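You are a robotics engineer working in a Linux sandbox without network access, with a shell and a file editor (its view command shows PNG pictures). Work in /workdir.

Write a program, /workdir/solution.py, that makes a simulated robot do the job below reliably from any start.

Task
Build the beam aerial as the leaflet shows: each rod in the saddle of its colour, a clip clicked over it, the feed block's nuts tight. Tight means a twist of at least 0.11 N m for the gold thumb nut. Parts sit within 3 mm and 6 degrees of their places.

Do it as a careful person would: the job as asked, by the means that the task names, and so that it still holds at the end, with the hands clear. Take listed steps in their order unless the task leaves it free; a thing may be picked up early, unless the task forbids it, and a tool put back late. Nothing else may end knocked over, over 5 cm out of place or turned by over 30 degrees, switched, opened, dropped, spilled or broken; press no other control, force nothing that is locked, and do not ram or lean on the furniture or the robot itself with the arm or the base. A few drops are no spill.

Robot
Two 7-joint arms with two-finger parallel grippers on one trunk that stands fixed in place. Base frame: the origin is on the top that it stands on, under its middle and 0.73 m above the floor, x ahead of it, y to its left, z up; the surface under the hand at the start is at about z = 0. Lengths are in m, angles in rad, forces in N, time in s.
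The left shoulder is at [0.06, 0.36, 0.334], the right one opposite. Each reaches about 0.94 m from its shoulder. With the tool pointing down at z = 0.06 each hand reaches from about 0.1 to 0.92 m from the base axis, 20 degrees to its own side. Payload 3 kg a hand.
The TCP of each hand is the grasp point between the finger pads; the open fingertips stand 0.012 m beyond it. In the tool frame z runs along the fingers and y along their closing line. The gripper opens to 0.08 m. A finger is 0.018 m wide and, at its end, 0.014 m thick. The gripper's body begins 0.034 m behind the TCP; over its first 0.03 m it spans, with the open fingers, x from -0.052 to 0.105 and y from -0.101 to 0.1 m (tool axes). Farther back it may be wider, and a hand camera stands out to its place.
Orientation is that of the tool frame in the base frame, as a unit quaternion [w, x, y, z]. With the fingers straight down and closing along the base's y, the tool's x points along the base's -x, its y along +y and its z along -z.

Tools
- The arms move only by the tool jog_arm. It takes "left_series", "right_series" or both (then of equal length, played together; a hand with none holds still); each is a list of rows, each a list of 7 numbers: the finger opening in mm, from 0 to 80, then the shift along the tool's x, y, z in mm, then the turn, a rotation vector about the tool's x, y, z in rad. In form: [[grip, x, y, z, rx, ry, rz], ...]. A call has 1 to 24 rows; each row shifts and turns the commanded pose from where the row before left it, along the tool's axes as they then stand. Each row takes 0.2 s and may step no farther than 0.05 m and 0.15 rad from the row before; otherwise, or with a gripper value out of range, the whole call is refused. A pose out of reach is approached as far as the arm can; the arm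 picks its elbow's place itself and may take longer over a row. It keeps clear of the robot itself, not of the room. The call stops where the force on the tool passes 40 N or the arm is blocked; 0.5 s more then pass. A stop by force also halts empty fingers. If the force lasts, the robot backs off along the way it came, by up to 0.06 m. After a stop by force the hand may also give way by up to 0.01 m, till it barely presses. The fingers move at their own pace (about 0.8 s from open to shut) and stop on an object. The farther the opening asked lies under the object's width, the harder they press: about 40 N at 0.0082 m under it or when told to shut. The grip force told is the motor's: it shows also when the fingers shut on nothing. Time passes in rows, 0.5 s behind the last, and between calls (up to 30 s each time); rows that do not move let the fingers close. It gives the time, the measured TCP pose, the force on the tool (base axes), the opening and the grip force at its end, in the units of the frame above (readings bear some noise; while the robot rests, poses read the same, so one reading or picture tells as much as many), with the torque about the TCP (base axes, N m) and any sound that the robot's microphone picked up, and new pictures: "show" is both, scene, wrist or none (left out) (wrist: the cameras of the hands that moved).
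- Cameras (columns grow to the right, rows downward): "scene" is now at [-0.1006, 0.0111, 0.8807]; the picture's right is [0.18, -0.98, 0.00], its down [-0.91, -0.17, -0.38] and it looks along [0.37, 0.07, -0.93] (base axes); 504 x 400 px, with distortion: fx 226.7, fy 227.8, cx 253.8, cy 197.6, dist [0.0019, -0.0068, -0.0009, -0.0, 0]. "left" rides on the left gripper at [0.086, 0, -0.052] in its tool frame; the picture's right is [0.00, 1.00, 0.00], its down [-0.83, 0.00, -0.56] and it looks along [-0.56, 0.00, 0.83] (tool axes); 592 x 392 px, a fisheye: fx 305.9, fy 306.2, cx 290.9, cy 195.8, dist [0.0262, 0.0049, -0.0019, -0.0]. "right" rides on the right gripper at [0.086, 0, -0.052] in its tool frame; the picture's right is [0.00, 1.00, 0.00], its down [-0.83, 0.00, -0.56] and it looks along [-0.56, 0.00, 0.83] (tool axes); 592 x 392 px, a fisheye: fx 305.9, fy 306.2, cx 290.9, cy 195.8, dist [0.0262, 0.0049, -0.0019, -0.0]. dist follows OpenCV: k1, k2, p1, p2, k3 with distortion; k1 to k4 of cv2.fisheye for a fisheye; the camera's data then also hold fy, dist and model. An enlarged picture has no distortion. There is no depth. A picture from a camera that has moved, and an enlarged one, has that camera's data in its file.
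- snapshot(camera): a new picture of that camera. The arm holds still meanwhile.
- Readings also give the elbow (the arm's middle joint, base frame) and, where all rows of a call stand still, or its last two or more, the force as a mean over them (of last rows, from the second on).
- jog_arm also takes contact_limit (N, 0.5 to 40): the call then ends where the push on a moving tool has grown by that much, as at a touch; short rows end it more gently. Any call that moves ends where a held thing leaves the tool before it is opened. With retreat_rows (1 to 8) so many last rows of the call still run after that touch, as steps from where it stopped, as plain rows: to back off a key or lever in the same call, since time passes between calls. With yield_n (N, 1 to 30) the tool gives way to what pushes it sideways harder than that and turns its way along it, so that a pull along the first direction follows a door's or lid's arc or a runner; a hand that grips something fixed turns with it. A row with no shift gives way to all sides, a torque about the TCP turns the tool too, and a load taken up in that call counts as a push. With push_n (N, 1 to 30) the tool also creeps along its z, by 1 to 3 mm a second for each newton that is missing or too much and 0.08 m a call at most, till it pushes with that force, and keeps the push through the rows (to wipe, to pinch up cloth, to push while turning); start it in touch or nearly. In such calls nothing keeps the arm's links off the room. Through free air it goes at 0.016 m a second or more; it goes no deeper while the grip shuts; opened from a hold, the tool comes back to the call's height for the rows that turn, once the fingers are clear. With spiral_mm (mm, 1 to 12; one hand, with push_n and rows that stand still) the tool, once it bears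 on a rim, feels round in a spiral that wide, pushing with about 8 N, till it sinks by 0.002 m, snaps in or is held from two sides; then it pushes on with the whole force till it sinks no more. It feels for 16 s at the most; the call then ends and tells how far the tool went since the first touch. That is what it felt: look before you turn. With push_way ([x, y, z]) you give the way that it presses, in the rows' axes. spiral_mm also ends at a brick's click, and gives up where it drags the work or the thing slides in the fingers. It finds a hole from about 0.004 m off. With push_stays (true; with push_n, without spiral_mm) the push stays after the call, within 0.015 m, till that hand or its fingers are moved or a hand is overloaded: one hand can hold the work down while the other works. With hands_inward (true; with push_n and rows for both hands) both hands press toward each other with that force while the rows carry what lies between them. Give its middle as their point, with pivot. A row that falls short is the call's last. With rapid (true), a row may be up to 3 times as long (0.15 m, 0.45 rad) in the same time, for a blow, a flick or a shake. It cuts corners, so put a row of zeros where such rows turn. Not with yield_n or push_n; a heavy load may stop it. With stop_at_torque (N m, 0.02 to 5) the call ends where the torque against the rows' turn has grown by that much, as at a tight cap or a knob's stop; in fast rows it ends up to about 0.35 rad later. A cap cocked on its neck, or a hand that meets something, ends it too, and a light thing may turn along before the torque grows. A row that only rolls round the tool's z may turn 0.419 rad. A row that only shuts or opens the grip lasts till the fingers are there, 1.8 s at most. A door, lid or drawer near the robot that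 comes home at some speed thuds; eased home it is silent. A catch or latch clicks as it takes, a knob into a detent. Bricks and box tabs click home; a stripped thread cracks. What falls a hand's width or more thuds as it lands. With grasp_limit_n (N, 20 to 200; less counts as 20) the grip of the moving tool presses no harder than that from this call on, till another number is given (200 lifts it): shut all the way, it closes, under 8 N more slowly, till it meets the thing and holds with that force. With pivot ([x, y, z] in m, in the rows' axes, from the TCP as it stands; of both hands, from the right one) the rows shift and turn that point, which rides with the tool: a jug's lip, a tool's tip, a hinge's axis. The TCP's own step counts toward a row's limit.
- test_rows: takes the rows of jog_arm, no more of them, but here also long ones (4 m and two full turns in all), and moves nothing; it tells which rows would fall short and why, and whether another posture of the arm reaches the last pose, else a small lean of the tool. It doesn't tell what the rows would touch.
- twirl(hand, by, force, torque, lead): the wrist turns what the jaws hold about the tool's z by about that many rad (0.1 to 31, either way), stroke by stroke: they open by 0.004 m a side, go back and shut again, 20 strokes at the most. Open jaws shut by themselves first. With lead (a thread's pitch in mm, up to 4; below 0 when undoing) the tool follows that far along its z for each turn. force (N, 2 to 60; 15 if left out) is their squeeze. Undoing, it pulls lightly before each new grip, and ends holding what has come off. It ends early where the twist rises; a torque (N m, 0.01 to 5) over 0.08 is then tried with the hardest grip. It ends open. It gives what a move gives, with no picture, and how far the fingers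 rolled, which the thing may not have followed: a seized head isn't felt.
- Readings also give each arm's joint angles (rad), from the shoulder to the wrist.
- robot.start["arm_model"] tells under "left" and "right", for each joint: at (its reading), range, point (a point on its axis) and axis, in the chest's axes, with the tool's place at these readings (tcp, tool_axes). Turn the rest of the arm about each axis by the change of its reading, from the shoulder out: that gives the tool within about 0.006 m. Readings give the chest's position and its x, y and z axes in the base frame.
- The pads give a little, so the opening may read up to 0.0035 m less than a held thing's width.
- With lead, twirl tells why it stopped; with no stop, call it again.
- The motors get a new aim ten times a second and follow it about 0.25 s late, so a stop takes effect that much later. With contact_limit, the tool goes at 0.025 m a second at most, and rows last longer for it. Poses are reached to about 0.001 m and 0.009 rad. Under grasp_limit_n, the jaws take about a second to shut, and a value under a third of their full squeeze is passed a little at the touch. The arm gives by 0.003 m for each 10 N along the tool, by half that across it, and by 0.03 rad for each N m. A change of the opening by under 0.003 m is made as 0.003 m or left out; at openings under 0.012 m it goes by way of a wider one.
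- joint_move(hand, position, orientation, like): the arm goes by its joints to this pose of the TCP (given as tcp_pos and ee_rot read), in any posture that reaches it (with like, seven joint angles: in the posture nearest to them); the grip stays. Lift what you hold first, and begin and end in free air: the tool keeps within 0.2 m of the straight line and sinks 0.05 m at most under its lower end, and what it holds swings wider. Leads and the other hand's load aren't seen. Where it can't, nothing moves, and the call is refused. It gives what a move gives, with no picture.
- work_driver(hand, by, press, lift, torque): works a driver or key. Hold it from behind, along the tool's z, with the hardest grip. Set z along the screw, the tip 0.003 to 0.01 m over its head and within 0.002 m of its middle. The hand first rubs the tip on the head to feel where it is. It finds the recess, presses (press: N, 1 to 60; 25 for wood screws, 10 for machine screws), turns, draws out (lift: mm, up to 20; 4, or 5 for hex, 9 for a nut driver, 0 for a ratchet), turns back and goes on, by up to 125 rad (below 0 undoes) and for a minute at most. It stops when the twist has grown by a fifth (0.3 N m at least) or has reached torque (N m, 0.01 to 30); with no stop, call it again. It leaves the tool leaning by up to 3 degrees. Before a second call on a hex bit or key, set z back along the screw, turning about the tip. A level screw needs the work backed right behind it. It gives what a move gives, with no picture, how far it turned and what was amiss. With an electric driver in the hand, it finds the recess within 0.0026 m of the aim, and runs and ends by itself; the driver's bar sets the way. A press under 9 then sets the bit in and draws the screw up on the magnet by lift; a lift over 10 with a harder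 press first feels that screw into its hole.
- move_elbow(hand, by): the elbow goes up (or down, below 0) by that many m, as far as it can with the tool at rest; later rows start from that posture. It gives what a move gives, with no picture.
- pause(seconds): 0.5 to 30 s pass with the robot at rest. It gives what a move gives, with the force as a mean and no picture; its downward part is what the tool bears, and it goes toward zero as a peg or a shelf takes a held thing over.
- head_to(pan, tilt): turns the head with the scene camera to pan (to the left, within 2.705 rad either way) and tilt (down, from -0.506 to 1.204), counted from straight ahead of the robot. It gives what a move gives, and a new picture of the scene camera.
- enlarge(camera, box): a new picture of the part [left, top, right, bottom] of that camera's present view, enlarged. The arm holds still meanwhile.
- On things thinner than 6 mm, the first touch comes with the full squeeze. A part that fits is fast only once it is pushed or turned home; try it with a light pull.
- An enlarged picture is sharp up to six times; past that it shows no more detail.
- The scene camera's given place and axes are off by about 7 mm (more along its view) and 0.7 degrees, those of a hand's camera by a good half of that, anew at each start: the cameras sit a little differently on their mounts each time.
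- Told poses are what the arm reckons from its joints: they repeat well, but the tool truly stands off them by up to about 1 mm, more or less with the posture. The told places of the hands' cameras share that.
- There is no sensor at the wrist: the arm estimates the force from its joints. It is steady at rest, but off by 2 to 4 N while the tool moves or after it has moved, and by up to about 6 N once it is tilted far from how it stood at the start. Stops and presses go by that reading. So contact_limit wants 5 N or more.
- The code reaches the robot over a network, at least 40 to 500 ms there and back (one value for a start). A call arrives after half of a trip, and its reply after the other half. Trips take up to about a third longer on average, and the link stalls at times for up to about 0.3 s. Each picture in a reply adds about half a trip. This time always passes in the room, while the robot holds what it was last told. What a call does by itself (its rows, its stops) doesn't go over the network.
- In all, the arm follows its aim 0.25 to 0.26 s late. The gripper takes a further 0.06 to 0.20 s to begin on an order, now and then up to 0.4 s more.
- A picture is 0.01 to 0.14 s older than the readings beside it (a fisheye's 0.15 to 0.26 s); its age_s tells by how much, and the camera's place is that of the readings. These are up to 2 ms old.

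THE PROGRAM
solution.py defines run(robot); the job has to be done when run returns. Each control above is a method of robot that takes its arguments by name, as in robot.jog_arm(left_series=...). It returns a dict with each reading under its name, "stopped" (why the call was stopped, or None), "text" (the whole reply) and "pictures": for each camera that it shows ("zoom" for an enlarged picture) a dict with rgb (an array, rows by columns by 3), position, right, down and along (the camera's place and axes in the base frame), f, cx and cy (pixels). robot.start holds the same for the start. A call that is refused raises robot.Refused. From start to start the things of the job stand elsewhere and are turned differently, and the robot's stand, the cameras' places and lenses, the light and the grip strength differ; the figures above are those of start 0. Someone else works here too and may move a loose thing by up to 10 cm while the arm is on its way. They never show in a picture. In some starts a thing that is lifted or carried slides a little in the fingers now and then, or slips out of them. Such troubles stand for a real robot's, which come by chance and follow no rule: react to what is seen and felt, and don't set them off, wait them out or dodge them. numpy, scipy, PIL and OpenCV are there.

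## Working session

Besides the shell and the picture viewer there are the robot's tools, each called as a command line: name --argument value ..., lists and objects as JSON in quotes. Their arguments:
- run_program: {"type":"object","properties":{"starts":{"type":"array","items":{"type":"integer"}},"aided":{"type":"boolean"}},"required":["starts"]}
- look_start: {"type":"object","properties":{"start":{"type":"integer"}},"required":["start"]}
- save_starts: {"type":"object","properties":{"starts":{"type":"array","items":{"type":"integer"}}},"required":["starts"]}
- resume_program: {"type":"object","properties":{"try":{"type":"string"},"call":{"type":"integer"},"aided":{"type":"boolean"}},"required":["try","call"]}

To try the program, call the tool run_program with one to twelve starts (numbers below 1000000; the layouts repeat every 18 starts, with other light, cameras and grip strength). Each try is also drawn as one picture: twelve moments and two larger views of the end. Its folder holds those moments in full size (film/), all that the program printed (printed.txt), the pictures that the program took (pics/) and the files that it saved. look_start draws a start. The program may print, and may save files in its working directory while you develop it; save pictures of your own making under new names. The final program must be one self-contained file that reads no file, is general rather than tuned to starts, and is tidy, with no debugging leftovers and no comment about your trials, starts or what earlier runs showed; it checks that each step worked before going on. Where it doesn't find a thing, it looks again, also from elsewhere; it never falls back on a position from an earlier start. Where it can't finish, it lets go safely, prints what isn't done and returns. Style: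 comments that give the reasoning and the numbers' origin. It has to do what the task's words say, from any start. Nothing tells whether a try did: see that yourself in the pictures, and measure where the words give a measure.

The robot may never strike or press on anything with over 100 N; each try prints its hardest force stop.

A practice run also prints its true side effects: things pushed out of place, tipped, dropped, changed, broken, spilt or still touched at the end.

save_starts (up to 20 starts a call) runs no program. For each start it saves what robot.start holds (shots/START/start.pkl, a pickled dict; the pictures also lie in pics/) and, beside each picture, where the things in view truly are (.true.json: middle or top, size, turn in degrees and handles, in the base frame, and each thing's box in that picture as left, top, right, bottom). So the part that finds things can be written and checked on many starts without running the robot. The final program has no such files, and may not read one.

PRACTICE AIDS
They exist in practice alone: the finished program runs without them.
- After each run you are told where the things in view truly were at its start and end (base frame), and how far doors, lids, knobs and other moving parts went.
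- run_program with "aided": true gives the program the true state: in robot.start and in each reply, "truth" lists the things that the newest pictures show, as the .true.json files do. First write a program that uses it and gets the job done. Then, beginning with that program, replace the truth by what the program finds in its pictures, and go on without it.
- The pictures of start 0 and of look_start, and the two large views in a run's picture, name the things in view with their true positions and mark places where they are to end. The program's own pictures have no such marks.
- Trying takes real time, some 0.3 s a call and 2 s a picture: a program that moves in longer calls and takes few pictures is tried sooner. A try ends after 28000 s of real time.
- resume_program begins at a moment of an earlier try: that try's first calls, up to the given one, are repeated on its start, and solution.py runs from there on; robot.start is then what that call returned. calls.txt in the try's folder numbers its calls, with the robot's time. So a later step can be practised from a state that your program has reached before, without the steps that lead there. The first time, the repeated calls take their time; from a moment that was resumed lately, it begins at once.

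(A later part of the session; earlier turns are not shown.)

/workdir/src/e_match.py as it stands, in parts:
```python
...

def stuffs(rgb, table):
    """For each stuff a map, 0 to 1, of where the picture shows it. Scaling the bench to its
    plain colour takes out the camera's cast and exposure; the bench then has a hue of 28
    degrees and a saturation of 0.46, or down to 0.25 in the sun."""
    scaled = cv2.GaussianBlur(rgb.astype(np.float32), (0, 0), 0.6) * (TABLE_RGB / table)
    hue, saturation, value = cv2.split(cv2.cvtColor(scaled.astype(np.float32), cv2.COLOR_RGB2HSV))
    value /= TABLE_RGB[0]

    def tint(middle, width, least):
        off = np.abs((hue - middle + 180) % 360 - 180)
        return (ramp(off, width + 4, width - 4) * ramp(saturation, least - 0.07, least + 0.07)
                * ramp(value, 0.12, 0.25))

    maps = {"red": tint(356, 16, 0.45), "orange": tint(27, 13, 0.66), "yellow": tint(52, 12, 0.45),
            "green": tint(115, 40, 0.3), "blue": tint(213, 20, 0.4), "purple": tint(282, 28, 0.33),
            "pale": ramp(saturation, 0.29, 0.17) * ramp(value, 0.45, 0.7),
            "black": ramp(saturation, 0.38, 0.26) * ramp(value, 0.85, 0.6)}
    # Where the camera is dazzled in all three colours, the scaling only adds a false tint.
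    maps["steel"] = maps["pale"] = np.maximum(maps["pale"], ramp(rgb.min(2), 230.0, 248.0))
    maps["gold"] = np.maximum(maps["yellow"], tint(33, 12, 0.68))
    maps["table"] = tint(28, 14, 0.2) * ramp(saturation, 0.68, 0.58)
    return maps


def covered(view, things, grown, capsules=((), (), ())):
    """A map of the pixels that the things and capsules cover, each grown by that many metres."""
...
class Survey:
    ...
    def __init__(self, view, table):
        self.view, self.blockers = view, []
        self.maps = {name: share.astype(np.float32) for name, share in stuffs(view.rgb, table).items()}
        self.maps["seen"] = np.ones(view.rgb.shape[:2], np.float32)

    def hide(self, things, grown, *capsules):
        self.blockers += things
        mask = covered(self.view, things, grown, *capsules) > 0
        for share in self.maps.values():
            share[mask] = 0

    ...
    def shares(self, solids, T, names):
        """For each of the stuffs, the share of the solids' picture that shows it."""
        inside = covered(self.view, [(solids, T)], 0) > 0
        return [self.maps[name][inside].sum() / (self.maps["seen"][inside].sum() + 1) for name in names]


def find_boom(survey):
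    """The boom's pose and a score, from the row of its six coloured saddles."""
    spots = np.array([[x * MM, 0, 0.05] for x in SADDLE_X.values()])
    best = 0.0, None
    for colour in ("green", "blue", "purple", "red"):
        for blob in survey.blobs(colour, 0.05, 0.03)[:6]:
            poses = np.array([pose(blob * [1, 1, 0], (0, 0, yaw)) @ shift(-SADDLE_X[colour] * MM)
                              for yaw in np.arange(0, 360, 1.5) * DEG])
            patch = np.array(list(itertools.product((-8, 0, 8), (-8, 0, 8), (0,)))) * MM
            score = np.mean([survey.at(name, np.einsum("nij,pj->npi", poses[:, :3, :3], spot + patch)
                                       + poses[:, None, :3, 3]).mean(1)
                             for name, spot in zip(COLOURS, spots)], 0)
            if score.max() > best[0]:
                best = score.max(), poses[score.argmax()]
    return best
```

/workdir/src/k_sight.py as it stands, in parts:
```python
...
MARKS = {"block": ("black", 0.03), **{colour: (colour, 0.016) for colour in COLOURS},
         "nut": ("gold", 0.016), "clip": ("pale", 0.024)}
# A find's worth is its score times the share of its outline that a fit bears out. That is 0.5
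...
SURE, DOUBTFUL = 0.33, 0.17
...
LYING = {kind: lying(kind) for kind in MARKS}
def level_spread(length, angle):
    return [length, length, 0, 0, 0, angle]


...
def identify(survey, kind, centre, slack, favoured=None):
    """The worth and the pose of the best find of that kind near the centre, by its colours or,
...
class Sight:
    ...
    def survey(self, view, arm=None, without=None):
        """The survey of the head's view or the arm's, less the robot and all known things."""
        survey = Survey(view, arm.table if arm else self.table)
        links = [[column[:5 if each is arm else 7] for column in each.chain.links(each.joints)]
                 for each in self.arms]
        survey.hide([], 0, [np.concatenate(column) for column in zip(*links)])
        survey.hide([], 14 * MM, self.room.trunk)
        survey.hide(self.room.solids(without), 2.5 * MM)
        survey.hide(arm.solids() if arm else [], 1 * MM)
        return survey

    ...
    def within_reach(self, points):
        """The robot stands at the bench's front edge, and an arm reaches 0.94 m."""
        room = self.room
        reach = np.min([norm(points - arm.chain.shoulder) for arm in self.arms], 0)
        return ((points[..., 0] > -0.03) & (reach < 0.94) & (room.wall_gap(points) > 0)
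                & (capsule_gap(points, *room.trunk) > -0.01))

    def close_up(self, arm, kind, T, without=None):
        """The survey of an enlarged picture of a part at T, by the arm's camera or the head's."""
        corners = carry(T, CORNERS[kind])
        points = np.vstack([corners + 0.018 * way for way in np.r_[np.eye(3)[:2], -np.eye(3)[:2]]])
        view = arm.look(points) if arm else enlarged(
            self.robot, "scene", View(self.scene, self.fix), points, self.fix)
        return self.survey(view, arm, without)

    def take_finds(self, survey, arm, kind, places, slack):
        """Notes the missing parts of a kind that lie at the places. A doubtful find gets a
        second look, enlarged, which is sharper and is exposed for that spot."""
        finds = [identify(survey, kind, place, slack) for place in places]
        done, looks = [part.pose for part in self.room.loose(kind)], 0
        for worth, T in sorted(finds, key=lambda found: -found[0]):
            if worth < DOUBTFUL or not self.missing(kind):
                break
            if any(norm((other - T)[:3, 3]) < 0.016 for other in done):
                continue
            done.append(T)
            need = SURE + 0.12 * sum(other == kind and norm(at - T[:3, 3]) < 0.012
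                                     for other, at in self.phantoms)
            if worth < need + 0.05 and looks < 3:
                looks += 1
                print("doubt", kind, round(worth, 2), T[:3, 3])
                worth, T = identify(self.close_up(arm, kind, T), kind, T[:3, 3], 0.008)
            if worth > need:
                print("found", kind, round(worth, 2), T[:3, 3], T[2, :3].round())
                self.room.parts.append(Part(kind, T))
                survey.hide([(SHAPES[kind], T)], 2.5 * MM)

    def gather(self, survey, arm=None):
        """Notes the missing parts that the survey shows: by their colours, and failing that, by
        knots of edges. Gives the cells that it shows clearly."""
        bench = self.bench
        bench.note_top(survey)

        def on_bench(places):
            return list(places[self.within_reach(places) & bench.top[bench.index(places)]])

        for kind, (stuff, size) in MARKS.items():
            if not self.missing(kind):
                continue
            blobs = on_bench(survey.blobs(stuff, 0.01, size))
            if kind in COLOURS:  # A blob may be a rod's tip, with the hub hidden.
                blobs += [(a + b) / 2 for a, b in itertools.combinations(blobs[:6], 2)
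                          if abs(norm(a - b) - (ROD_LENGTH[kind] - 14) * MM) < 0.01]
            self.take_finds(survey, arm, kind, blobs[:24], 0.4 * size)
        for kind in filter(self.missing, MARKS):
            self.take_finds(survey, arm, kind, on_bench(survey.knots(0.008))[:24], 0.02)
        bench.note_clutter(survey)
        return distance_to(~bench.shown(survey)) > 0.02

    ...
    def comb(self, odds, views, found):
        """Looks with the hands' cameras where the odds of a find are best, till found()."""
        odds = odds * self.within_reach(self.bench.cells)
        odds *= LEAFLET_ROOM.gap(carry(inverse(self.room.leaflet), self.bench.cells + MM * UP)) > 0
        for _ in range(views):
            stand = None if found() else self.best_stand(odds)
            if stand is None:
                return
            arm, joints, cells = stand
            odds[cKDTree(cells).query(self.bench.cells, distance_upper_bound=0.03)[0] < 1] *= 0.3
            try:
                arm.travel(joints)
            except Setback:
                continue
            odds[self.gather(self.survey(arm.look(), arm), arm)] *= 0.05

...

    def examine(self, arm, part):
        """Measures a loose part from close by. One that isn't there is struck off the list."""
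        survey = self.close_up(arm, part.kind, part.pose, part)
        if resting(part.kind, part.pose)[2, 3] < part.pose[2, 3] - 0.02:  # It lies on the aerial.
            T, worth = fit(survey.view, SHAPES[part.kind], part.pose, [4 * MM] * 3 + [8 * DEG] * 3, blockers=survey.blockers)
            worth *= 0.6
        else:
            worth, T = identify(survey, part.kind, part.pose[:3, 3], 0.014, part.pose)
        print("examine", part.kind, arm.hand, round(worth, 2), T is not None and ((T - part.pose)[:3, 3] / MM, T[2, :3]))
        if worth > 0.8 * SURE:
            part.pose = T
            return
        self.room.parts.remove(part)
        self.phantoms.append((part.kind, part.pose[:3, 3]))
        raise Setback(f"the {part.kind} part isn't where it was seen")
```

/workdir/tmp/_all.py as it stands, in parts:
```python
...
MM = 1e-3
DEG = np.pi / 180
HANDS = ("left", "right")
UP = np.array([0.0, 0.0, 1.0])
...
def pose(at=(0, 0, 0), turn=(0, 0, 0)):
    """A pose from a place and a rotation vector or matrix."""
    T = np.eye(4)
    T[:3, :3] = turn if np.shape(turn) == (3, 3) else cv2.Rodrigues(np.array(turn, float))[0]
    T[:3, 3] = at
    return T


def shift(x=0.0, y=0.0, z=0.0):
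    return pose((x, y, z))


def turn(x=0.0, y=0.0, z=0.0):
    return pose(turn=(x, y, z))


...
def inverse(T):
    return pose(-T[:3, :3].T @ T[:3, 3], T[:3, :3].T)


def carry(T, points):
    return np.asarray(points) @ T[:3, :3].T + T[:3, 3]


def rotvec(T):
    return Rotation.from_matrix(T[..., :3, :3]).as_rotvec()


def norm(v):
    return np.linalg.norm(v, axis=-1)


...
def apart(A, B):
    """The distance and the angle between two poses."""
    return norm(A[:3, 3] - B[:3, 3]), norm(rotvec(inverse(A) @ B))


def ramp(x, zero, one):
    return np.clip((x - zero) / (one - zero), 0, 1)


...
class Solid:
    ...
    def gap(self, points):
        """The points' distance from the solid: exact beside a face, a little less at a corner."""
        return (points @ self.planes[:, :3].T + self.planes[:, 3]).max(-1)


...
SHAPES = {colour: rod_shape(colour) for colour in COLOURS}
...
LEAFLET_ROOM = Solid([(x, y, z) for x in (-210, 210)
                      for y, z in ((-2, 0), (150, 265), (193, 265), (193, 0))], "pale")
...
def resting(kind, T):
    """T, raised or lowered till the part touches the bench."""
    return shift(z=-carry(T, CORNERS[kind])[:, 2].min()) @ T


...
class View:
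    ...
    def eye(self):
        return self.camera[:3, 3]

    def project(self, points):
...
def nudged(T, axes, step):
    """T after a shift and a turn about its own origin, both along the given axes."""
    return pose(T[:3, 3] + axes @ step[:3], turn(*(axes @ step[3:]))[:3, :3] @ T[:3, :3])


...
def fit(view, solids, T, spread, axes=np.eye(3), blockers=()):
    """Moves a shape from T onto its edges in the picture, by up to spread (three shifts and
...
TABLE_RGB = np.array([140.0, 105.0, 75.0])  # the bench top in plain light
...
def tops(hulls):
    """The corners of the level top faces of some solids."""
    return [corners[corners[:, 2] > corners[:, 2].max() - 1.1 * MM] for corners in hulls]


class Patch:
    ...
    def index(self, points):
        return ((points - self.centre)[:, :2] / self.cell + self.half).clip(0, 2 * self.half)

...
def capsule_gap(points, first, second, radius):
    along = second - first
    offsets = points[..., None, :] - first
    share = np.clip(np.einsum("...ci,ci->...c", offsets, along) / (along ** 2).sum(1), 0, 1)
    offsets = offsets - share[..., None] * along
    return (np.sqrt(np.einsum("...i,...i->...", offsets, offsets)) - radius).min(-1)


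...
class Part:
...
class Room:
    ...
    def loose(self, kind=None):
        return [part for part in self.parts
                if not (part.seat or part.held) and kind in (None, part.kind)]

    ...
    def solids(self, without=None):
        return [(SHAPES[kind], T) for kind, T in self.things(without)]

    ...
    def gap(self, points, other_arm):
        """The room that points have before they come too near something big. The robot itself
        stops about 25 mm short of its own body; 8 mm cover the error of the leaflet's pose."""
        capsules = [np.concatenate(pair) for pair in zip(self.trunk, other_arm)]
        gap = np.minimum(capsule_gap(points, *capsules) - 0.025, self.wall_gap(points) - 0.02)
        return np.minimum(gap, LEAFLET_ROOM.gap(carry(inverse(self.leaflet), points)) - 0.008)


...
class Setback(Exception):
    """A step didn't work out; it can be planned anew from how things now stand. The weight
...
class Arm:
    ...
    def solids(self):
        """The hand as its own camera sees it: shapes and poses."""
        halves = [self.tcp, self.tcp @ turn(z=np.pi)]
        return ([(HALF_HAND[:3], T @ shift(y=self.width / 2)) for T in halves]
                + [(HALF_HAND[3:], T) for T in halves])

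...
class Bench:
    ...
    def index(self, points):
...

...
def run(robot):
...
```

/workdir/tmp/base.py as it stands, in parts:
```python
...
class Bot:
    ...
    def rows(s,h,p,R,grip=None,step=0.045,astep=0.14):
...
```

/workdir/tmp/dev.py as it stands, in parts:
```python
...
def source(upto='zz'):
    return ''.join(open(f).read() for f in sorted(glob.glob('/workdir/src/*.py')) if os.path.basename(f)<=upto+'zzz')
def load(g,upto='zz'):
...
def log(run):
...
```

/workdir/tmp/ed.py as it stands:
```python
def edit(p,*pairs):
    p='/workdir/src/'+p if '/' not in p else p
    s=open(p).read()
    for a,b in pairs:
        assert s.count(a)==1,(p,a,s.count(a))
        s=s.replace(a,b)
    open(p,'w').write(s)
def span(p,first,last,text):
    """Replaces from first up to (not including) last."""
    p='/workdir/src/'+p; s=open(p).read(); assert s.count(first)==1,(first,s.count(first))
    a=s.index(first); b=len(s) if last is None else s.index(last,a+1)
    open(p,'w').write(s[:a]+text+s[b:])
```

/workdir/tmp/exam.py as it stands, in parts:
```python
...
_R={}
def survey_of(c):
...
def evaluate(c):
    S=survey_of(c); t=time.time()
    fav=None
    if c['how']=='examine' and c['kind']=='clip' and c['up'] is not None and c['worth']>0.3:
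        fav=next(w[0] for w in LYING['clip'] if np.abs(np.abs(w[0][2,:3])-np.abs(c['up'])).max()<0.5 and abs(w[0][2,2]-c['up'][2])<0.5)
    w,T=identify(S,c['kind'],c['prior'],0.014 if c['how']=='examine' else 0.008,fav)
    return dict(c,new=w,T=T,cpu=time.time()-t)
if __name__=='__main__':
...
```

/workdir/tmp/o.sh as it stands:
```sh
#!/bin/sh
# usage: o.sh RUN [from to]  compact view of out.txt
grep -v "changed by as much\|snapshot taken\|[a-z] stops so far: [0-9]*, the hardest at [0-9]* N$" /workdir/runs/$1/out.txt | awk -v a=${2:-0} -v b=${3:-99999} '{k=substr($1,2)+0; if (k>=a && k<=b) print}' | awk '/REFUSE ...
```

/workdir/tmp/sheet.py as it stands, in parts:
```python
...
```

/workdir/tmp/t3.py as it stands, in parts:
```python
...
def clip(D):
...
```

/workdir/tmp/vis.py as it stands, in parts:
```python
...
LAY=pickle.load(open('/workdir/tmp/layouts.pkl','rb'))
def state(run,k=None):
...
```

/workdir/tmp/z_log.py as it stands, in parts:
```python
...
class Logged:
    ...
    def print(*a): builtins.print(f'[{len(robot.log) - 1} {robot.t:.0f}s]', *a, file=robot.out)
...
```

View /workdir/tmp/a.png

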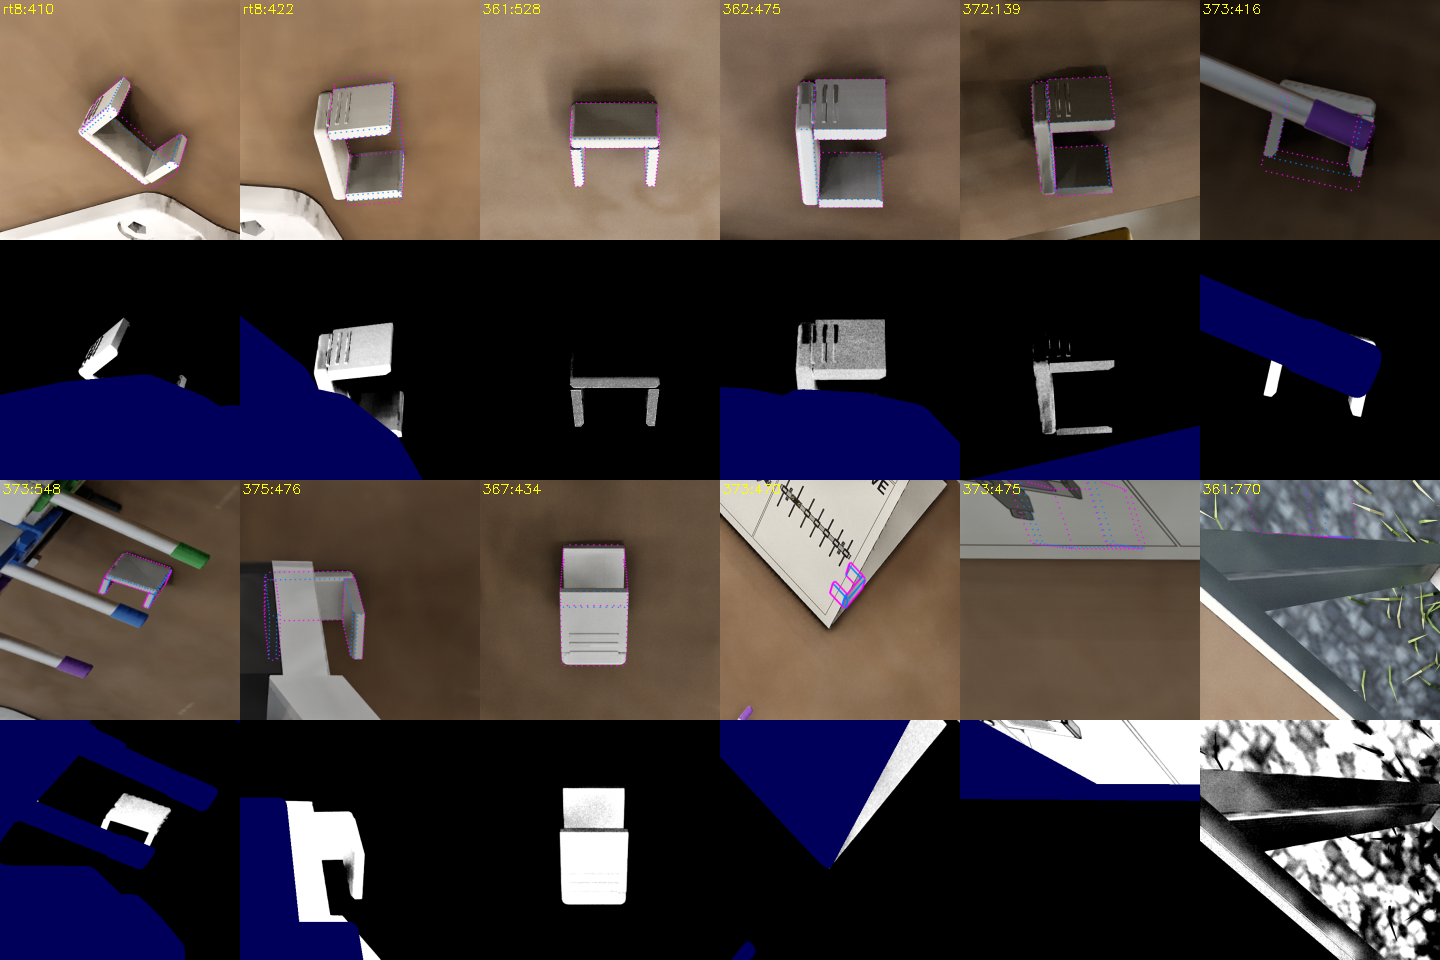

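```bash
cd /workdir/tmp; export OMP_NUM_THREADS=1 OPENBLAS_NUM_THREADS=1; python3 - <<'E'
from exam import *
C=pickle.load(open('ex1.pkl','rb')); rows=[]
for c in C[::3]+[c for c in C if (c['run'][-3:],c['k']) in(('361',528),('372',139))]:
    if c['how']!='examine' or c['new']<0.33: continue
    S=survey_of(c); v=S.view; job=_R[c['run']][2] if False else None
    import exam; R,s,job=exam._R[c['run']]; arm=job.arms[HANDS.index(R.log[c['k']][1]['camera'])]
    m=np.zeros(v.rgb.shape[:2],np.uint8)
    for t in tops([carry(c['T'],s.hull) for s in SHAPES['clip']]): cv2.fillConvexPoly(m,cv2.convexHull(v.project(t).astype(np.int32)),1)
    m=cv2.erode(m,np.ones((5,5)))>0
    raw=np.median(v.rgb[m],0); sc=raw*TABLE_RGB/arm.table; h,sa,va=cv2.cvtColor(sc.astype(np.float32)[None,None],cv2.COLOR_RGB2HSV)[0,0]
    tb=np.median(v.rgb.reshape(-1,3),0)*TABLE_RGB/arm.table; th,ts,tv=cv2.cvtColor(tb.astype(np.float32)[None,None],cv2.COLOR_RGB2HSV)[0,0]
    rows.append((c['run'][-3:],c['k'],round(h),round(float(sa),2),round(va/140,2),round(float(ts),2),round(tv/140,2),round(float(S.maps['steel'][m].mean()),2)))
rows.sort(key=lambda r:r[-1]); print('run k hue sat val tsat tval pale'); [print(*r) for r in rows[:12]]
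print(np.percentile([r[5] for r in rows],[0,5,50,95,100]),np.percentile([r[4] for r in rows],[0,5,50,95,100]))
L=log('020_start375'); print([k for k in L[476][2]],[k for k in L[475][2]], L[475][0])
E
./o.sh 020_start373 471 620 | grep -v "doubt\|boom\|grip\|in place\|lowered" | cut -c1-130 | head -30; grep "found clip" ../runs/020_start373/out.txt | head -6 | cut -c1-100
```

```text
run k hue sat val tsat tval pale
362 422 41 0.27 1.97 0.48 0.99 0.27
361 427 31 0.23 1.53 0.47 0.98 0.49
361 398 31 0.23 1.52 0.46 0.9 0.5
375 44 27 0.17 1.66 0.56 1.02 0.5
361 528 30 0.23 1.63 0.44 1.05 0.53
361 528 30 0.23 1.63 0.44 1.05 0.53
362 469 36 0.19 1.59 0.47 0.83 0.56
373 74 32 0.14 1.23 0.46 0.72 0.56
rt8 471 28 0.13 1.53 0.48 0.89 0.6
372 139 32 0.21 0.93 0.5 0.57 0.6
rt3 461 33 0.13 1.73 0.48 0.9 0.61
361 221 30 0.22 1.45 0.46 0.72 0.64
[0.43  0.441 0.47  0.509 0.56 ] [0.93  1.36  1.65  1.966 2.69 ]
['stopped', 'text', '6.91 times; it has an f, cx and cy of its own', 'pictures'] ['stopped', 'text', 'taken', 'pictures'] snapshot
[475 1337s] found clip 0.4 [0.595 0.040 0.010] [0. 0. 1.]
[475 1337s] MOVE clip left [ 0.239 -0.212 0.008 ] 1.54 [ 0.040 -0.134 0.008 ] [-0.087 -0.004 -0.996]
[478 1359s] examine clip left 0.65 (([ 0.711, -1.125, 0. ]), ([0., 1., 0.]))
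[478 1359s] MOVE clip left [ 0.239 -0.212 0.008 ] 1.11 [ 0.041 -0.135 0.008 ] [-0.087 -0.004 -0.996]
[482 1370s] grasp clip 0.026 0.027 [ 0.151 -0.151 -0.286]
[488 1382s] set down [-0.263 -0.013 -0.286]
[490 1386s] MOVE clip left [ 0.239 -0.255 0.010] 0.79 [ 0.239 -0.212 0.008 ] [-0.445 0.226 -0.866 ]
[492 1389s] examine clip left 0.53 (([ 1.895, -0.616, 0. ]), ([0., 1., 0.]))
[492 1389s] MOVE clip left [ 0.239 -0.212 0.008 ] 0.06 [ 0.241 -0.213 0.008 ] [-0. 0. -1.]
[494 1393s] examine clip left 0.63 (([-0.868, 1.140, 0. ]), ([0., 1., 0.]))
[494 1393s] MOVE clip left [ 0.239 -0.255 0.010] 0.78 [ 0.240 -0.212 0.008 ] [-0.447 0.223 -0.866 ]
[496 1397s] examine clip left 0.51 (([ 0.977, -1.015, 0. ]), ([0., 1., 0.]))
[496 1397s] MOVE clip left [ 0.239 -0.212 0.008 ] 0.06 [ 0.241 -0.213 0.008 ] [-0. 0. -1.]
[501 1407s] grasp clip 0.026 0.027 [ 0.068 -0.255 -0.1 ]
[505 1415s] set down [ 0.073 -0.147 -0.1 ]
[507 1418s] MOVE clip left [ 0.239 -0.255 0.010] 0.77 [ 0.239 -0.212 0.008 ] [-0.447 0.222 -0.866 ]
[509 1421s] examine clip left 0.53 (([0.142 , 0.480, 0. ]), ([0., 1., 0.]))
[509 1421s] MOVE clip left [ 0.239 -0.255 0.010] 0.41 [ 0.24 -0.212 0.008 ] [-0.448 0.221 -0.866 ]
[513 1430s] grasp clip 0.026 0.027 [-0.021 0.164 0. ]
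[519 1445s] set down [0.301 0.241 1.827]
[521 1449s] MOVE clip left seat 0.33 [ 0.239 -0.255 0.010] [ 0. -0. -1.]
[524 1455s] examine clip left 0.7 (([ 1.523, 4.672, -0. ]), ([0., 0., 1.]))
[524 1455s] MOVE clip left seat -0.22 [ 0.241 -0.250 0.010] [ 0. -0. -1.]
[528 1464s] grasp clip 0.026 0.027 [ 0.255 -0.093 0.1 ]
[534 1477s] . jog_arm heard: snap | stops so far: 1, the hardest at 40 N
[538 1482s] BUILT clip on the blue rod
[538 1482s] clip on the purple rod: neither hand can get at the part
[602 1666s] found clip 0.55 [0.931 0.241 0.013] [-1. 0. 0.]
[602 1666s] clip on the purple rod: neither hand can get at the part
[603 1666s] found clip 0.53 [0.932 0.241 0.013] [-1. 0. 0.]
[30 59s] found clip 0.64 [ 0.0405 -0.134   0.008 ] [0. 1. 0.]
[30 59s] found clip 0.59 [ 0.2431 -0.0997  0.008 ] [0. 1. 0.]
[30 59s] found clip 0.57 [0.6779 0.3778 0.008 ] [0. 1. 0.]
[30 59s] found clip 0.55 [0.3116 0.1787 0.008 ] [0. 1. 0.]
[30 59s] found clip 0.54 [0.3607 0.2022 0.008 ] [0. 1. 0.]
[30 59s] found clip 0.39 [0.4475 0.1488 0.008 ] [0. 1. 0.]
```

```bash
cd /workdir/tmp; export OMP_NUM_THREADS=1 OPENBLAS_NUM_THREADS=1; grep -n "stuffs(" ../src/*.py; python3 - <<'E'
from ed import *
edit('e_match.py',('def stuffs(rgb, table):','def stuffs(view, table):'),
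('''    scaled = cv2.GaussianBlur(rgb.astype(np.float32), (0, 0), 0.6) * (TABLE_RGB / table)
''','''    scaled = cv2.GaussianBlur(view.rgb.astype(np.float32), (0, 0), 0.6) * (TABLE_RGB / table)
'''),
('''    value /= TABLE_RGB[0]
''','''    value /= TABLE_RGB[0]
    # Where the camera is dazzled in all three colours, the scaling has only added a false tint.
    saturation *= ramp(view.rgb.min(2).astype(np.float32), 248, 230)
'''),
('''    # Where the camera is dazzled in all three colours, the scaling only adds a false tint.
    maps["steel"] = maps["pale"] = np.maximum(maps["pale"], ramp(rgb.min(2), 230.0, 248.0))
''','''    # Steel takes on the light's colour, but keeps under half the saturation of the 0.1 m round it.
    zoom = 150 * view.eye[2] / view.f[0]
    coarse = cv2.resize((255 * saturation).astype(np.uint8), None, fx=zoom, fy=zoom, interpolation=cv2.INTER_AREA)
    around = cv2.resize(cv2.medianBlur(coarse, 15), view.size).clip(72, 120) / 255
    maps["steel"] = ramp(saturation / around, 0.75, 0.5) * ramp(value, 0.4, 0.65)
'''),
('stuffs(view.rgb, table)','stuffs(view, table)'),
('''def find_boom(survey):''','''    def on_bench(self, solids, T):
        """Whether most of the 3 to 12 mm round the solids' picture shows the bench."""
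        inner, outer = (covered(self.view, [(solids, T)], width * MM) for width in (3, 12))
        return self.maps["table"][outer > inner].sum() / (self.maps["seen"][outer > inner].sum() + 1)


def find_boom(survey):'''))
s=open('../src/e_match.py').read().replace('for name in names]\n\n\n    def on_bench','for name in names]\n\n    def on_bench'); open('../src/e_match.py','w').write(s)
edit('k_sight.py',('"clip": ("pale", 0.024)','"clip": ("steel", 0.024)'),
('survey.hide([], 14 * MM, self.room.trunk)','survey.hide([], 0, self.room.trunk)'))
edit('/workdir/tmp/exam.py',("    return dict(c,new=w,T=T,","    ring=S.on_bench(SHAPES[c['kind']],T) if T is not None else 0\n    return dict(c,ring=ring,new=w,T=T,"))
E
cat >> cmp.py <<'E'
r=np.array([c['ring'] for c in C[:len(A)]]); w=np.array([c['new'] for c in C[:len(A)]])
print('ring true',np.histogram(r[L],np.arange(0,1.01,0.1))[0],'false',np.histogram(r[~L&(w>0.15)],np.arange(0,1.01,0.1))[0])
print([(c['run'][-3:],c['k'],round(float(c['new']),2),round(float(c['ring']),2)) for c,l in zip(C,L) if (l and c['ring']<0.6) or (not l and c['new']>0.2 and c['ring']>0.45)])
E
time python3 exam.py ex1.pkl clip; python3 cmp.py ex1.pkl
```

```text
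../src/e_match.py:20:def stuffs(rgb, table):
../src/e_match.py:125:        self.maps = {name: share.astype(np.float32) for name, share in stuffs(view.rgb, table).items()}
551 0.31254602646870966
old true [  2   9  12   7  19 142 198  63   5   0] false [11 60 19  2  1  0  1  0  0  0]
new true [  1   3   2   4   1  13 118 278  37   0] false [19 34 35  4  1  0  1  0  0  0]
low true [('362', 475, 0.4), ('367', 558, 0.31), ('367', 561, 0.34), ('367', 565, 0.35), ('367', 574, 0.39), ('373', 416, 0.14), ('373', 426, 0.09), ('373', 447, 0.15), ('373', 548, 0.18), ('375', 476, 0.28), ('375', 478, 0.28)]
high false [('361', 660, 0.29), ('361', 770, 0.31), ('362', 34, 0.26), ('367', 560, 0.25), ('367', 572, 0.28), ('371', 33, 0.29), ('371', 34, 0.26), ('373', 470, 0.43), ('373', 475, 0.33), ('373', 547, 0.26), ('373', 564, 0.36), ('375', 409, 0.69), ('375', 477, 0.31)]
differ [('367', 434, 0.74, 0.62)]
ring true [  0   0   0   0   0   0   0   6  14 437] false [12  2 12  1  3  1  5 12  6  7]
[('367', 553, 0.23, 0.96), ('367', 557, 0.22, 0.67), ('367', 560, 0.25, 0.68), ('367', 563, 0.24, 0.67), ('367', 567, 0.22, 0.64), ('367', 568, 0.24, 0.89), ('367', 572, 0.28, 0.83), ('367', 573, 0.21, 0.87), ('371', 33, 0.29, 0.68), ('372', 143, 0.23, 0.97), ('372', 151, 0.22, 0.97), ('373', 468, 0.23, 0.74), ('373', 470, 0.43, 0.87), ('373', 471, 0.22, 0.74), ('373', 475, 0.33, 0.52), ('373', 545, 0.22, 0.92), ('373', 547, 0.26, 0.91), ('373', 562, 0.23, 0.74), ('373', 564, 0.36, 0.9), ('373', 565, 0.21, 0.77), ('375', 409, 0.69, 0.98), ('375', 477, 0.31, 0.79)]
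real	2m9.707s
user	4m0.812s
sys	0m6.816s
```

```bash
cd /workdir/tmp; export OMP_NUM_THREADS=1 OPENBLAS_NUM_THREADS=1; tail -c 900 states.py; python3 - <<'E'
from exam import *
C=pickle.load(open('ex1.pkl','rb'))
for f in sorted(glob.glob('st/0[12][09]*')):
    s=pickle.load(open(f,'rb')); n=int(f.split('start')[1][:-4])%18; T=inverse(LAY[n]['leaflet']@shift(y=-0.095))@s['leaflet']; print(n,(T[:2,3]/MM).round(),round(rotvec(T)[2]/DEG,1),end=' | ')
print()
for c in C:
    if c['T'] is not None and c['new']>0.2:
        s=pickle.load(open(f"st/{c['run']}.pkl",'rb')) if c['how']=='doubt' and c['new']<0.45 else None
        if s is not None:
            p=carry(inverse(s['leaflet']),c['T'][:3,3])
            if LEAFLET_ROOM.gap(p)<0.03: print(c['run'][-3:],c['k'],round(c['new'],2),(p/MM).round(),end=' | ')
E
```

```text
enlarge(s,camera,box):
            k=min(tiles,key=lambda k:np.abs(np.array(L[k][1]['box'])-box).sum()); return R.reply(k)
    S.robot=Tiles(); view=S.mosaic()
    T,sh=place_boom(view,S.table,job.room.boom,[]); S.fix=calibrate([view],[T],[[]],job.room.boom)[0]; S.find_fixtures()
    return dict(run=run,boom=job.room.boom,leaflet=job.room.leaflet,fix={'scene':S.fix,**{a.hand:a.fix for a in job.arms}},table={'scene':S.table,**{a.hand:a.table for a in job.arms}},
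        booms={a.hand:a.boom for a in job.arms},mosaic=view.picture,scene=S.scene,joints={a.hand:a.joints for a in job.arms},k=tiles[-1])
if __name__=='__main__':
    os.makedirs('tmp/st',exist_ok=True)
    for run in sys.argv[1:]:
        try: s=build(run)
        except Exception as e: print(run,'failed',repr(e)); continue
        pickle.dump(s,open(f'tmp/st/{run}.pkl','wb')); print(run,s['boom'][:3,3],s['mosaic']['rgb'].shape)
3 [-4.  9.] -1.0 | 4 [-4.  6.] -0.0 | 5 [-1.  8.] -0.0 | 6 [0. 2.] -0.3 | 8 [-2.  6.] -0.3 | 9 [-2.  6.] 0.1 | 0 [-0.  4.] -0.7 | 1 [-4.  6.] 0.1 | 2 [-4.  6.] -0.6 | 7 [2. 5.] -1.0 | 10 [-0.  5.] -0.1 | 11 [-4.  4.] -0.6 | 12 [0. 5.] 0.5 | 13 [-4.  1.] -0.1 | 14 [-0.  5.] 0.7 | 15 [-4.  4.] -0.8 | 16 [-2.  6.] -0.2 | 17 [-3.  4.] -0.6 | 
367 553 0.23 [-199.   -3.    8.] | 367 557 0.22 [-38.  14.   8.] | 367 558 0.31 [-158.  131.   10.] | 367 560 0.25 [-39.  14.   8.] | 367 561 0.34 [-158.  131.   10.] | 367 563 0.24 [-39.  13.   8.] | 367 565 0.35 [-157.  132.   10.] | 367 567 0.22 [-26.  14.  14.] | 367 568 0.24 [-198.    6.    8.] | 367 572 0.28 [-183.    0.    8.] | 367 573 0.21 [-196.    4.    8.] | 367 574 0.39 [-157.  134.   10.] | 372 143 0.23 [199.   3.   8.] | 372 151 0.22 [199.   3.   8.] | 373 468 0.23 [207. 163.  10.] | 373 470 0.43 [201.  27.   8.] | 373 471 0.22 [207. 163.  10.] | 373 475 0.33 [-124.   10.   10.] | 373 545 0.22 [-204.  158.    8.] | 373 547 0.26 [-197.  158.    8.] | 373 562 0.23 [207. 163.  10.] | 373 564 0.36 [202.  23.   8.] | 373 565 0.21 [202.  65.  10.] | 
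```

```bash
cd /workdir/tmp; export OMP_NUM_THREADS=1 OPENBLAS_NUM_THREADS=1; python3 - <<'E'
from ed import *
edit('e_match.py',('''        """Whether most of the 3 to 12 mm round the solids' picture shows the bench."""''','''        """Whether it is mostly the bench that shows from 3 to 12 mm round the solids."""'''),
('''        return self.maps["table"][outer > inner].sum() / (self.maps["seen"][outer > inner].sum() + 1)''',
'''        return self.maps["table"][outer > inner].sum() > 0.5 * self.maps["seen"][outer > inner].sum()'''))
edit('k_sight.py',
('''        """The robot stands at the bench's front edge, and an arm reaches 0.94 m."""''',
'''        """The robot stands at the bench's front edge, and an arm reaches 0.94 m. The leaflet's
        pale corners would pass for clips."""'''),
('''                & (capsule_gap(points, *room.trunk) > -0.01))''',
'''                & (capsule_gap(points, *room.trunk) > -0.01)
                & (LEAFLET_ROOM.gap(carry(inverse(room.leaflet), points + 5 * MM * UP)) > 5 * MM))'''),
('''        odds *= LEAFLET_ROOM.gap(carry(inverse(self.room.leaflet), self.bench.cells + MM * UP)) > 0
''',''))
span('k_sight.py','            if any(norm((other - T)[:3, 3]) < 0.016 for other in done):','    def gather(self','''            at, seen = T[:3, 3], survey
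            if not self.within_reach(at) or any(norm(other - at) < 0.016 for other in done):
                continue
            done.append(at)
            strikes = sum(other == kind and norm(place - at) < 0.012 for other, place in self.phantoms)
            need = SURE + 0.09 * min(strikes, 2)
            if looks < 4 and not (worth > need + 0.1 and survey.on_bench(SHAPES[kind], T)):
                looks, seen = looks + 1, self.close_up(arm, kind, T)
                print("doubt", kind, round(worth, 2), T[:3, 3])
                worth, T = identify(seen, kind, at, 0.012)
            if worth > need and seen.on_bench(SHAPES[kind], T) and self.within_reach(T[:3, 3]):
                print("found", kind, round(worth, 2), T[:3, 3], T[2, :3].round())
                self.room.parts.append(Part(kind, T))
                survey.hide([(SHAPES[kind], T)], 2.5 * MM)

''')
edit('k_sight.py',('done, looks = [part.pose for part in self.room.loose(kind)], 0','done, looks = [part.pose[:3, 3] for part in self.room.loose(kind)], 0'))
span('k_sight.py','    def examine(self, arm, part):',None,'''    def examine(self, arm, part):
        """Measures a loose part from close by. One that isn't there is struck off the list."""
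        kind, expected = part.kind, part.pose
        survey = self.close_up(arm, kind, expected, part)
        aloft = expected[2, 3] - resting(kind, expected)[2, 3] > 3 * MM
        spread = [4 * MM] * 3 + [8 * DEG] * 3 if aloft else level_spread(4 * MM, 8 * DEG)
        T, share = fit(survey.view, SHAPES[kind], expected, spread, blockers=survey.blockers)
        # Of a part that is mostly hidden, or lies on the aerial, only the edges can tell. Over
        # 0.75 of its outline is borne out if it is there, and up to 0.6 by chance.
        finds = [(1.5 * (share - 0.47), T)]
        if not aloft:
            finds.append(identify(survey, kind, expected[:3, 3], 0.014, expected))
        worth, T = max(finds, key=lambda found: found[0])
        print("examine", part.kind, arm.hand, round(worth, 2), T is not None and ((T - part.pose)[:3, 3] / MM, T[2, :3]), round(share, 2))
        if worth < 0.8 * SURE:
            self.strike_off(part)
            raise Setback(f"the {kind} part isn't where it was seen")
        part.pose = T

    def strike_off(self, part):
        self.room.parts.remove(part)
        self.phantoms.append((part.kind, part.pose[:3, 3]))
''')
edit('/workdir/tmp/exam.py',("    ring=S.on_bench(SHAPES[c['kind']],T) if T is not None else 0\n","    ring=float(S.on_bench(SHAPES[c['kind']],T)) if T is not None else 0\n"))
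E
cat > t34.py <<'E'
# shares of the expected-pose fit: true expected poses (from earlier good identifications, disturbed) and phantoms
from exam import *
C=pickle.load(open('ex1.pkl','rb')); rng=np.random.default_rng(0); good=[]; bad=[]
for c in C:
    key=(c['run'][-3:],c['k'])
    if c['how']=='examine' and (c['new']<0.5 or rng.random()<0.15):
        ref=[d for d in C if d['run']==c['run'] and d['new']>0.5 and norm(d['T'][:2,3]-c['prior'][:2])<0.008]
        S=survey_of(c)
        P=min(ref,key=lambda d:abs(d['k']-c['k']))['T'] if ref else pose(c['prior']*[1,1,0])@LYING['clip'][0][3]
        Q=nudged(P,np.eye(3),np.array([*rng.normal(0,1.5*MM,2),0,0,0,rng.normal(0,3*DEG)]))
        T,share=fit(S.view,SHAPES['clip'],Q,level_spread(4*MM,8*DEG),blockers=S.blockers)
        if c['new']<0.5: print(key,round(c['new'],2),'ref' if ref else 'noref','share',round(share,2),'err',round(apart(T,P)[0]/MM,1),round(apart(T,P)[1]/DEG,1))
        else: good.append(share)
        # wrong way of lying
        if c['new']>0.5:
            Q=resting('clip',P@turn(x=np.pi)); bad.append(fit(S.view,SHAPES['clip'],Q,level_spread(4*MM,8*DEG),blockers=S.blockers)[1])
print(np.percentile(good,[0,5,50,100]).round(2),np.percentile(bad,[0,50,95,100]).round(2))
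E
python3 t34.py
```

```text
('rt6', 321) 0.0 ref share 0.01 err 1.5 0.4
('rt9', 58) 0.0 ref share 0.01 err 3.9 2.9
('361', 560) 0.02 noref share 0.09 err 5.0 6.2
('361', 615) 0.03 noref share 0.17 err 4.1 1.3
('362', 475) 0.4 ref share 0.88 err 0.4 0.0
('372', 132) 0.0 ref share 0.03 err 1.6 2.8
('373', 81) 0.0 ref share 0.02 err 5.8 2.2
('373', 416) 0.14 ref share 0.89 err 1.3 0.0
('373', 426) 0.09 ref share 0.9 err 0.2 0.2
('373', 447) 0.15 ref share 0.89 err 1.5 0.1
[0.34 0.75 0.86 0.95] [0.29 0.52 0.62 0.9 ]
```

```bash
cd /workdir/tmp; export OMP_NUM_THREADS=1 OPENBLAS_NUM_THREADS=1; cat > t35.py <<'E'
# gather on all saved mosaics against the layouts
from vis import *
import vis,builtins
def one(run):
    job,view,_=state(run); S=job.sight; n=int(run.split('start')[1])%18; out=[]; looks=[]
    vis.print=lambda *a: out.append(a)
    sv=S.survey(view); S.close_up=lambda arm,kind,T: looks.append(kind) or sv
    t=time.time(); S.gather(sv); t=time.time()-t
    truth=list(LAY[n]['parts']); bad=[]; low=[]
    for p in job.room.parts:
        d=[norm((T-p.pose)[:2,3]) if k==p.kind else 9 for k,T in truth]
        if min(d)<0.012: truth.pop(int(np.argmin(d)))
        else: bad.append((p.kind,p.pose[:2,3].round(2).tolist()))
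    w=[round(float(a[2]),2) for a in out if a[0]=='found' and a[1]=='clip']
    return f"{run[-3:]} {t:.0f}s looks {len(looks)} missed {[k for k,T in truth]} false {bad} {w}"
if __name__=='__main__':
    from multiprocessing import Pool
    with Pool(2) as p: print('\n'.join(p.map(one,[os.path.basename(f)[:-4] for f in sorted(glob.glob('st/*.pkl'))])))
E
python3 t35.py; for d in ../runs/019_* ../runs/020_*; do echo -n "${d: -3}:$(awk '/MOVE/{exit} /found/{k=substr($1,2)+0; if(!f)f=k; if(k<=f+6)n++} END{print n}' $d/out.txt) "; done
```

```text
rt0 40s looks 4 missed ['orange', 'yellow'] false [] [0.76, 0.75, 0.73, 0.7, 0.67, 0.58]
rt1 21s looks 1 missed ['clip'] false [('clip', [0.06, 0.27])] [0.82, 0.8, 0.79, 0.75, 0.73, 0.35]
rt2 37s looks 4 missed ['nut'] false [] [0.83, 0.82, 0.81, 0.81, 0.72, 0.52]
rt7 19s looks 0 missed [] false [] [0.77, 0.77, 0.74, 0.74, 0.73, 0.62]
rt3 25s looks 0 missed ['yellow'] false [] [0.84, 0.81, 0.73, 0.73, 0.73, 0.71]
rt4 25s looks 0 missed [] false [] [0.77, 0.76, 0.76, 0.74, 0.72, 0.7]
rt5 33s looks 1 missed ['blue'] false [] [0.82, 0.82, 0.81, 0.76, 0.74, 0.72]
rt6 21s looks 0 missed [] false [] [0.84, 0.84, 0.81, 0.78, 0.77, 0.72]
rt8 28s looks 1 missed ['orange'] false [] [0.8, 0.79, 0.74, 0.73, 0.73, 0.71]
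rt9 21s looks 0 missed [] false [] [0.84, 0.75, 0.73, 0.73, 0.72, 0.67]
360 21s looks 0 missed [] false [] [0.81, 0.74, 0.73, 0.72, 0.72, 0.65]
361 22s looks 1 missed ['clip'] false [('clip', [0.06, 0.27])] [0.82, 0.79, 0.72, 0.71, 0.7, 0.34]
362 43s looks 4 missed ['nut'] false [] [0.81, 0.81, 0.78, 0.76, 0.69, 0.43]
367 16s looks 0 missed [] false [] [0.8, 0.77, 0.77, 0.75, 0.74, 0.65]
370 30s looks 0 missed ['blue'] false [] [0.82, 0.81, 0.81, 0.78, 0.77, 0.75]
371 30s looks 3 missed ['clip'] false [('clip', [0.06, -0.27])] [0.84, 0.81, 0.78, 0.74, 0.7, 0.36]
372 31s looks 1 missed ['orange'] false [('nut', [0.15, -0.0])] [0.81, 0.81, 0.8, 0.73, 0.71, 0.71]
373 17s looks 0 missed [] false [] [0.81, 0.73, 0.71, 0.69, 0.68, 0.64]
374 31s looks 1 missed ['orange'] false [] [0.85, 0.84, 0.76, 0.75, 0.74, 0.72]
375 26s looks 0 missed ['blue'] false [] [0.79, 0.74, 0.74, 0.74, 0.73, 0.69]
376 20s looks 0 missed [] false [] [0.81, 0.79, 0.79, 0.74, 0.71, 0.7]
377 36s looks 2 missed ['red', 'yellow'] false [] [0.85, 0.82, 0.75, 0.75, 0.73, 0.71]
rt3:14 rt4:15 rt5:15 rt6:15 rt8:15 rt9:1 360:15 361:15 362:15 367:15 370:14 371:13 372:14 373:15 374:15 375:14 376:15 377:15 
```

```bash
cd /workdir/tmp; export OMP_NUM_THREADS=1 OPENBLAS_NUM_THREADS=1; python3 - <<'E'
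from ed import *
edit('k_sight.py',('survey.hide([], 0, self.room.trunk)','survey.hide([], 0 if without else 14 * MM, self.room.trunk)'))
E
sed -i "s#glob.glob('/workdir/src/\*.py')#glob.glob(os.environ.get('SRC','/workdir/src')+'/*.py')#" dev.py
sed -i 's/ {w}"/"/' t35.py
python3 t35.py | grep -v "missed \[\] false \[\]" > o1.txt; SRC=/workdir/tmp/src_020 python3 t35.py | grep -v "missed \[\] false \[\]" > o2.txt; cat o1.txt; echo OLD; cat o2.txt
```

```text
Still running in the background as job /tmp/bash_jobs.1000/9bb78a574118 (pid 7148).
```

```bash
cd /workdir/tmp; export OMP_NUM_THREADS=1 OPENBLAS_NUM_THREADS=1; python3 - <<'E'
from dev import *
import collections
C=collections.Counter(); F=[]; sp=[]
for d in sorted(glob.glob('/workdir/runs/019_*')+glob.glob('/workdir/runs/020_*')):
    L=pickle.load(open(d+'/log.pkl','rb'))
    for k,(n,a,r) in enumerate(L):
        if isinstance(r,str) or n!='jog_arm': continue
        h='left' if 'left_series' in a else 'right'
        if 'snap' in r['text']: C['push%s'%a.get('push_n'),a.get('contact_limit')]+=1
        if a.get('push_n')==22: F.append((L[k-1][2][h+'_force'][2],r[h+'_force'][2],L[k+1][2][h+'_force'][2],(r[h+'_tcp_pos'][2]-L[k-1][2][h+'_tcp_pos'][2])*1e3,r['t']-L[k-1][2]['t']))
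        if a.get('spiral_mm'): sp.append((d[-3:],k,r['stopped'],r[h+'_force'][2],L[k+1][2][h+'_force'][2],[l[:150] for l in r['text'].split('\n') if not l.startswith(('left','right','t:','chest','head','stops'))]))
        if 'passed its limit' in (r['stopped'] or '') and 'at 4' in r['stopped']: print(d[-3:],k,{x:y for x,y in a.items() if 'series' not in x},np.round(a[h+'_series'][-1],1),r['stopped'][:75],r[h+'_joint angles'][3])
print(C); print(np.percentile(F,[0,5,50,95,100],axis=0).round(1)); [print(s) for s in sp[:4]]
E
```

```text
rt9 94 {'contact_limit': 6} [0.  1.9 0.  7.  0.  0.  0. ] stopped in row 3 (right hand): the force on the tool passed its limit at 40 2.611
360 292 {'contact_limit': 6} [ 0.   0.5 -0.   1.9 -0.  -0.  -0. ] stopped in row 5 (left hand): the force on the tool passed its limit at 40  2.396
367 303 {'contact_limit': 6} [ 0.   0.1 -0.   2.8  0.   0.   0. ] stopped in row 10 (right hand): the force on the tool passed its limit at 4 2.69
373 406 {'push_n': 22, 'push_way': [-0.0003257423378107919, 0.004458473347582064, 0.9999900079037485]} [0. 0. 0. 0. 0. 0. 0.] stopped in row 4 (left hand): the force on the tool passed its limit at 40  2.726
376 539 {'push_n': 22, 'push_way': [-0.23435834358343582, 0.0010420104201042009, 0.9721497214972148]} [0. 0. 0. 0. 0. 0. 0.] stopped in row 3 (right hand): the force on the tool passed its limit at 46 2.885
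376 541 {'push_n': 30, 'push_way': [-0.24207003346820524, 0.0010090414106598735, 0.970258254658075]} [0. 0. 0. 0. 0. 0. 0.] stopped in row 4 (right hand): the force on the tool passed its limit at 45 2.88
Counter({('push22', None): 101, ('pushNone', 6): 3, ('push30', None): 2})
[[ -3.    0.  -14.5  -1.9   1.3]
 [ -1.2  20.3   0.8  -1.7   2.1]
 [  1.2  21.9   7.   -1.3   2.3]
 [  3.6  23.5  11.2  -1.    2.5]
 [  4.7  24.1  13.   -0.1   2.7]]
('rt3', 164, 'stopped in row 8 (left hand): it sank and bears again, or is held from two sides; the commanded pose is now the measured one', 1.1, -0.8, ['the left tool went since the first touch: [-0.0007, -0.0007, -0.0025]', 'stopped in row 8 (left hand): it sank and bears again, or is held from two sides; the commanded pose is now the measured one'])
('rt9', 188, 'stopped in row 8 (left hand): it sank and bears again, or is held from two sides; the commanded pose is now the measured one', 3.1, 0.5, ['the left tool went since the first touch: [-0.0008, -0.0006, -0.0031]', 'stopped in row 8 (left hand): it sank and bears again, or is held from two sides; the commanded pose is now the measured one'])
('360', 199, 'stopped in row 8 (right hand): it sank and bears again, or is held from two sides; the commanded pose is now the measured one', -0.8, -2.3, ['the right tool went since the first touch: [-0.005, -0.0013, -0.004]', 'stopped in row 8 (right hand): it sank and bears again, or is held from two sides; the commanded pose is now the measured one'])
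('360', 207, 'stopped in row 8 (right hand): it sank and bears again, or is held from two sides; the commanded pose is now the measured one', 0.8, -2.2, ['the right tool went since the first touch: [-0.0028, -0.0002, -0.0039]', 'stopped in row 8 (right hand): it sank and bears again, or is held from two sides; the commanded pose is now the measured one'])
```

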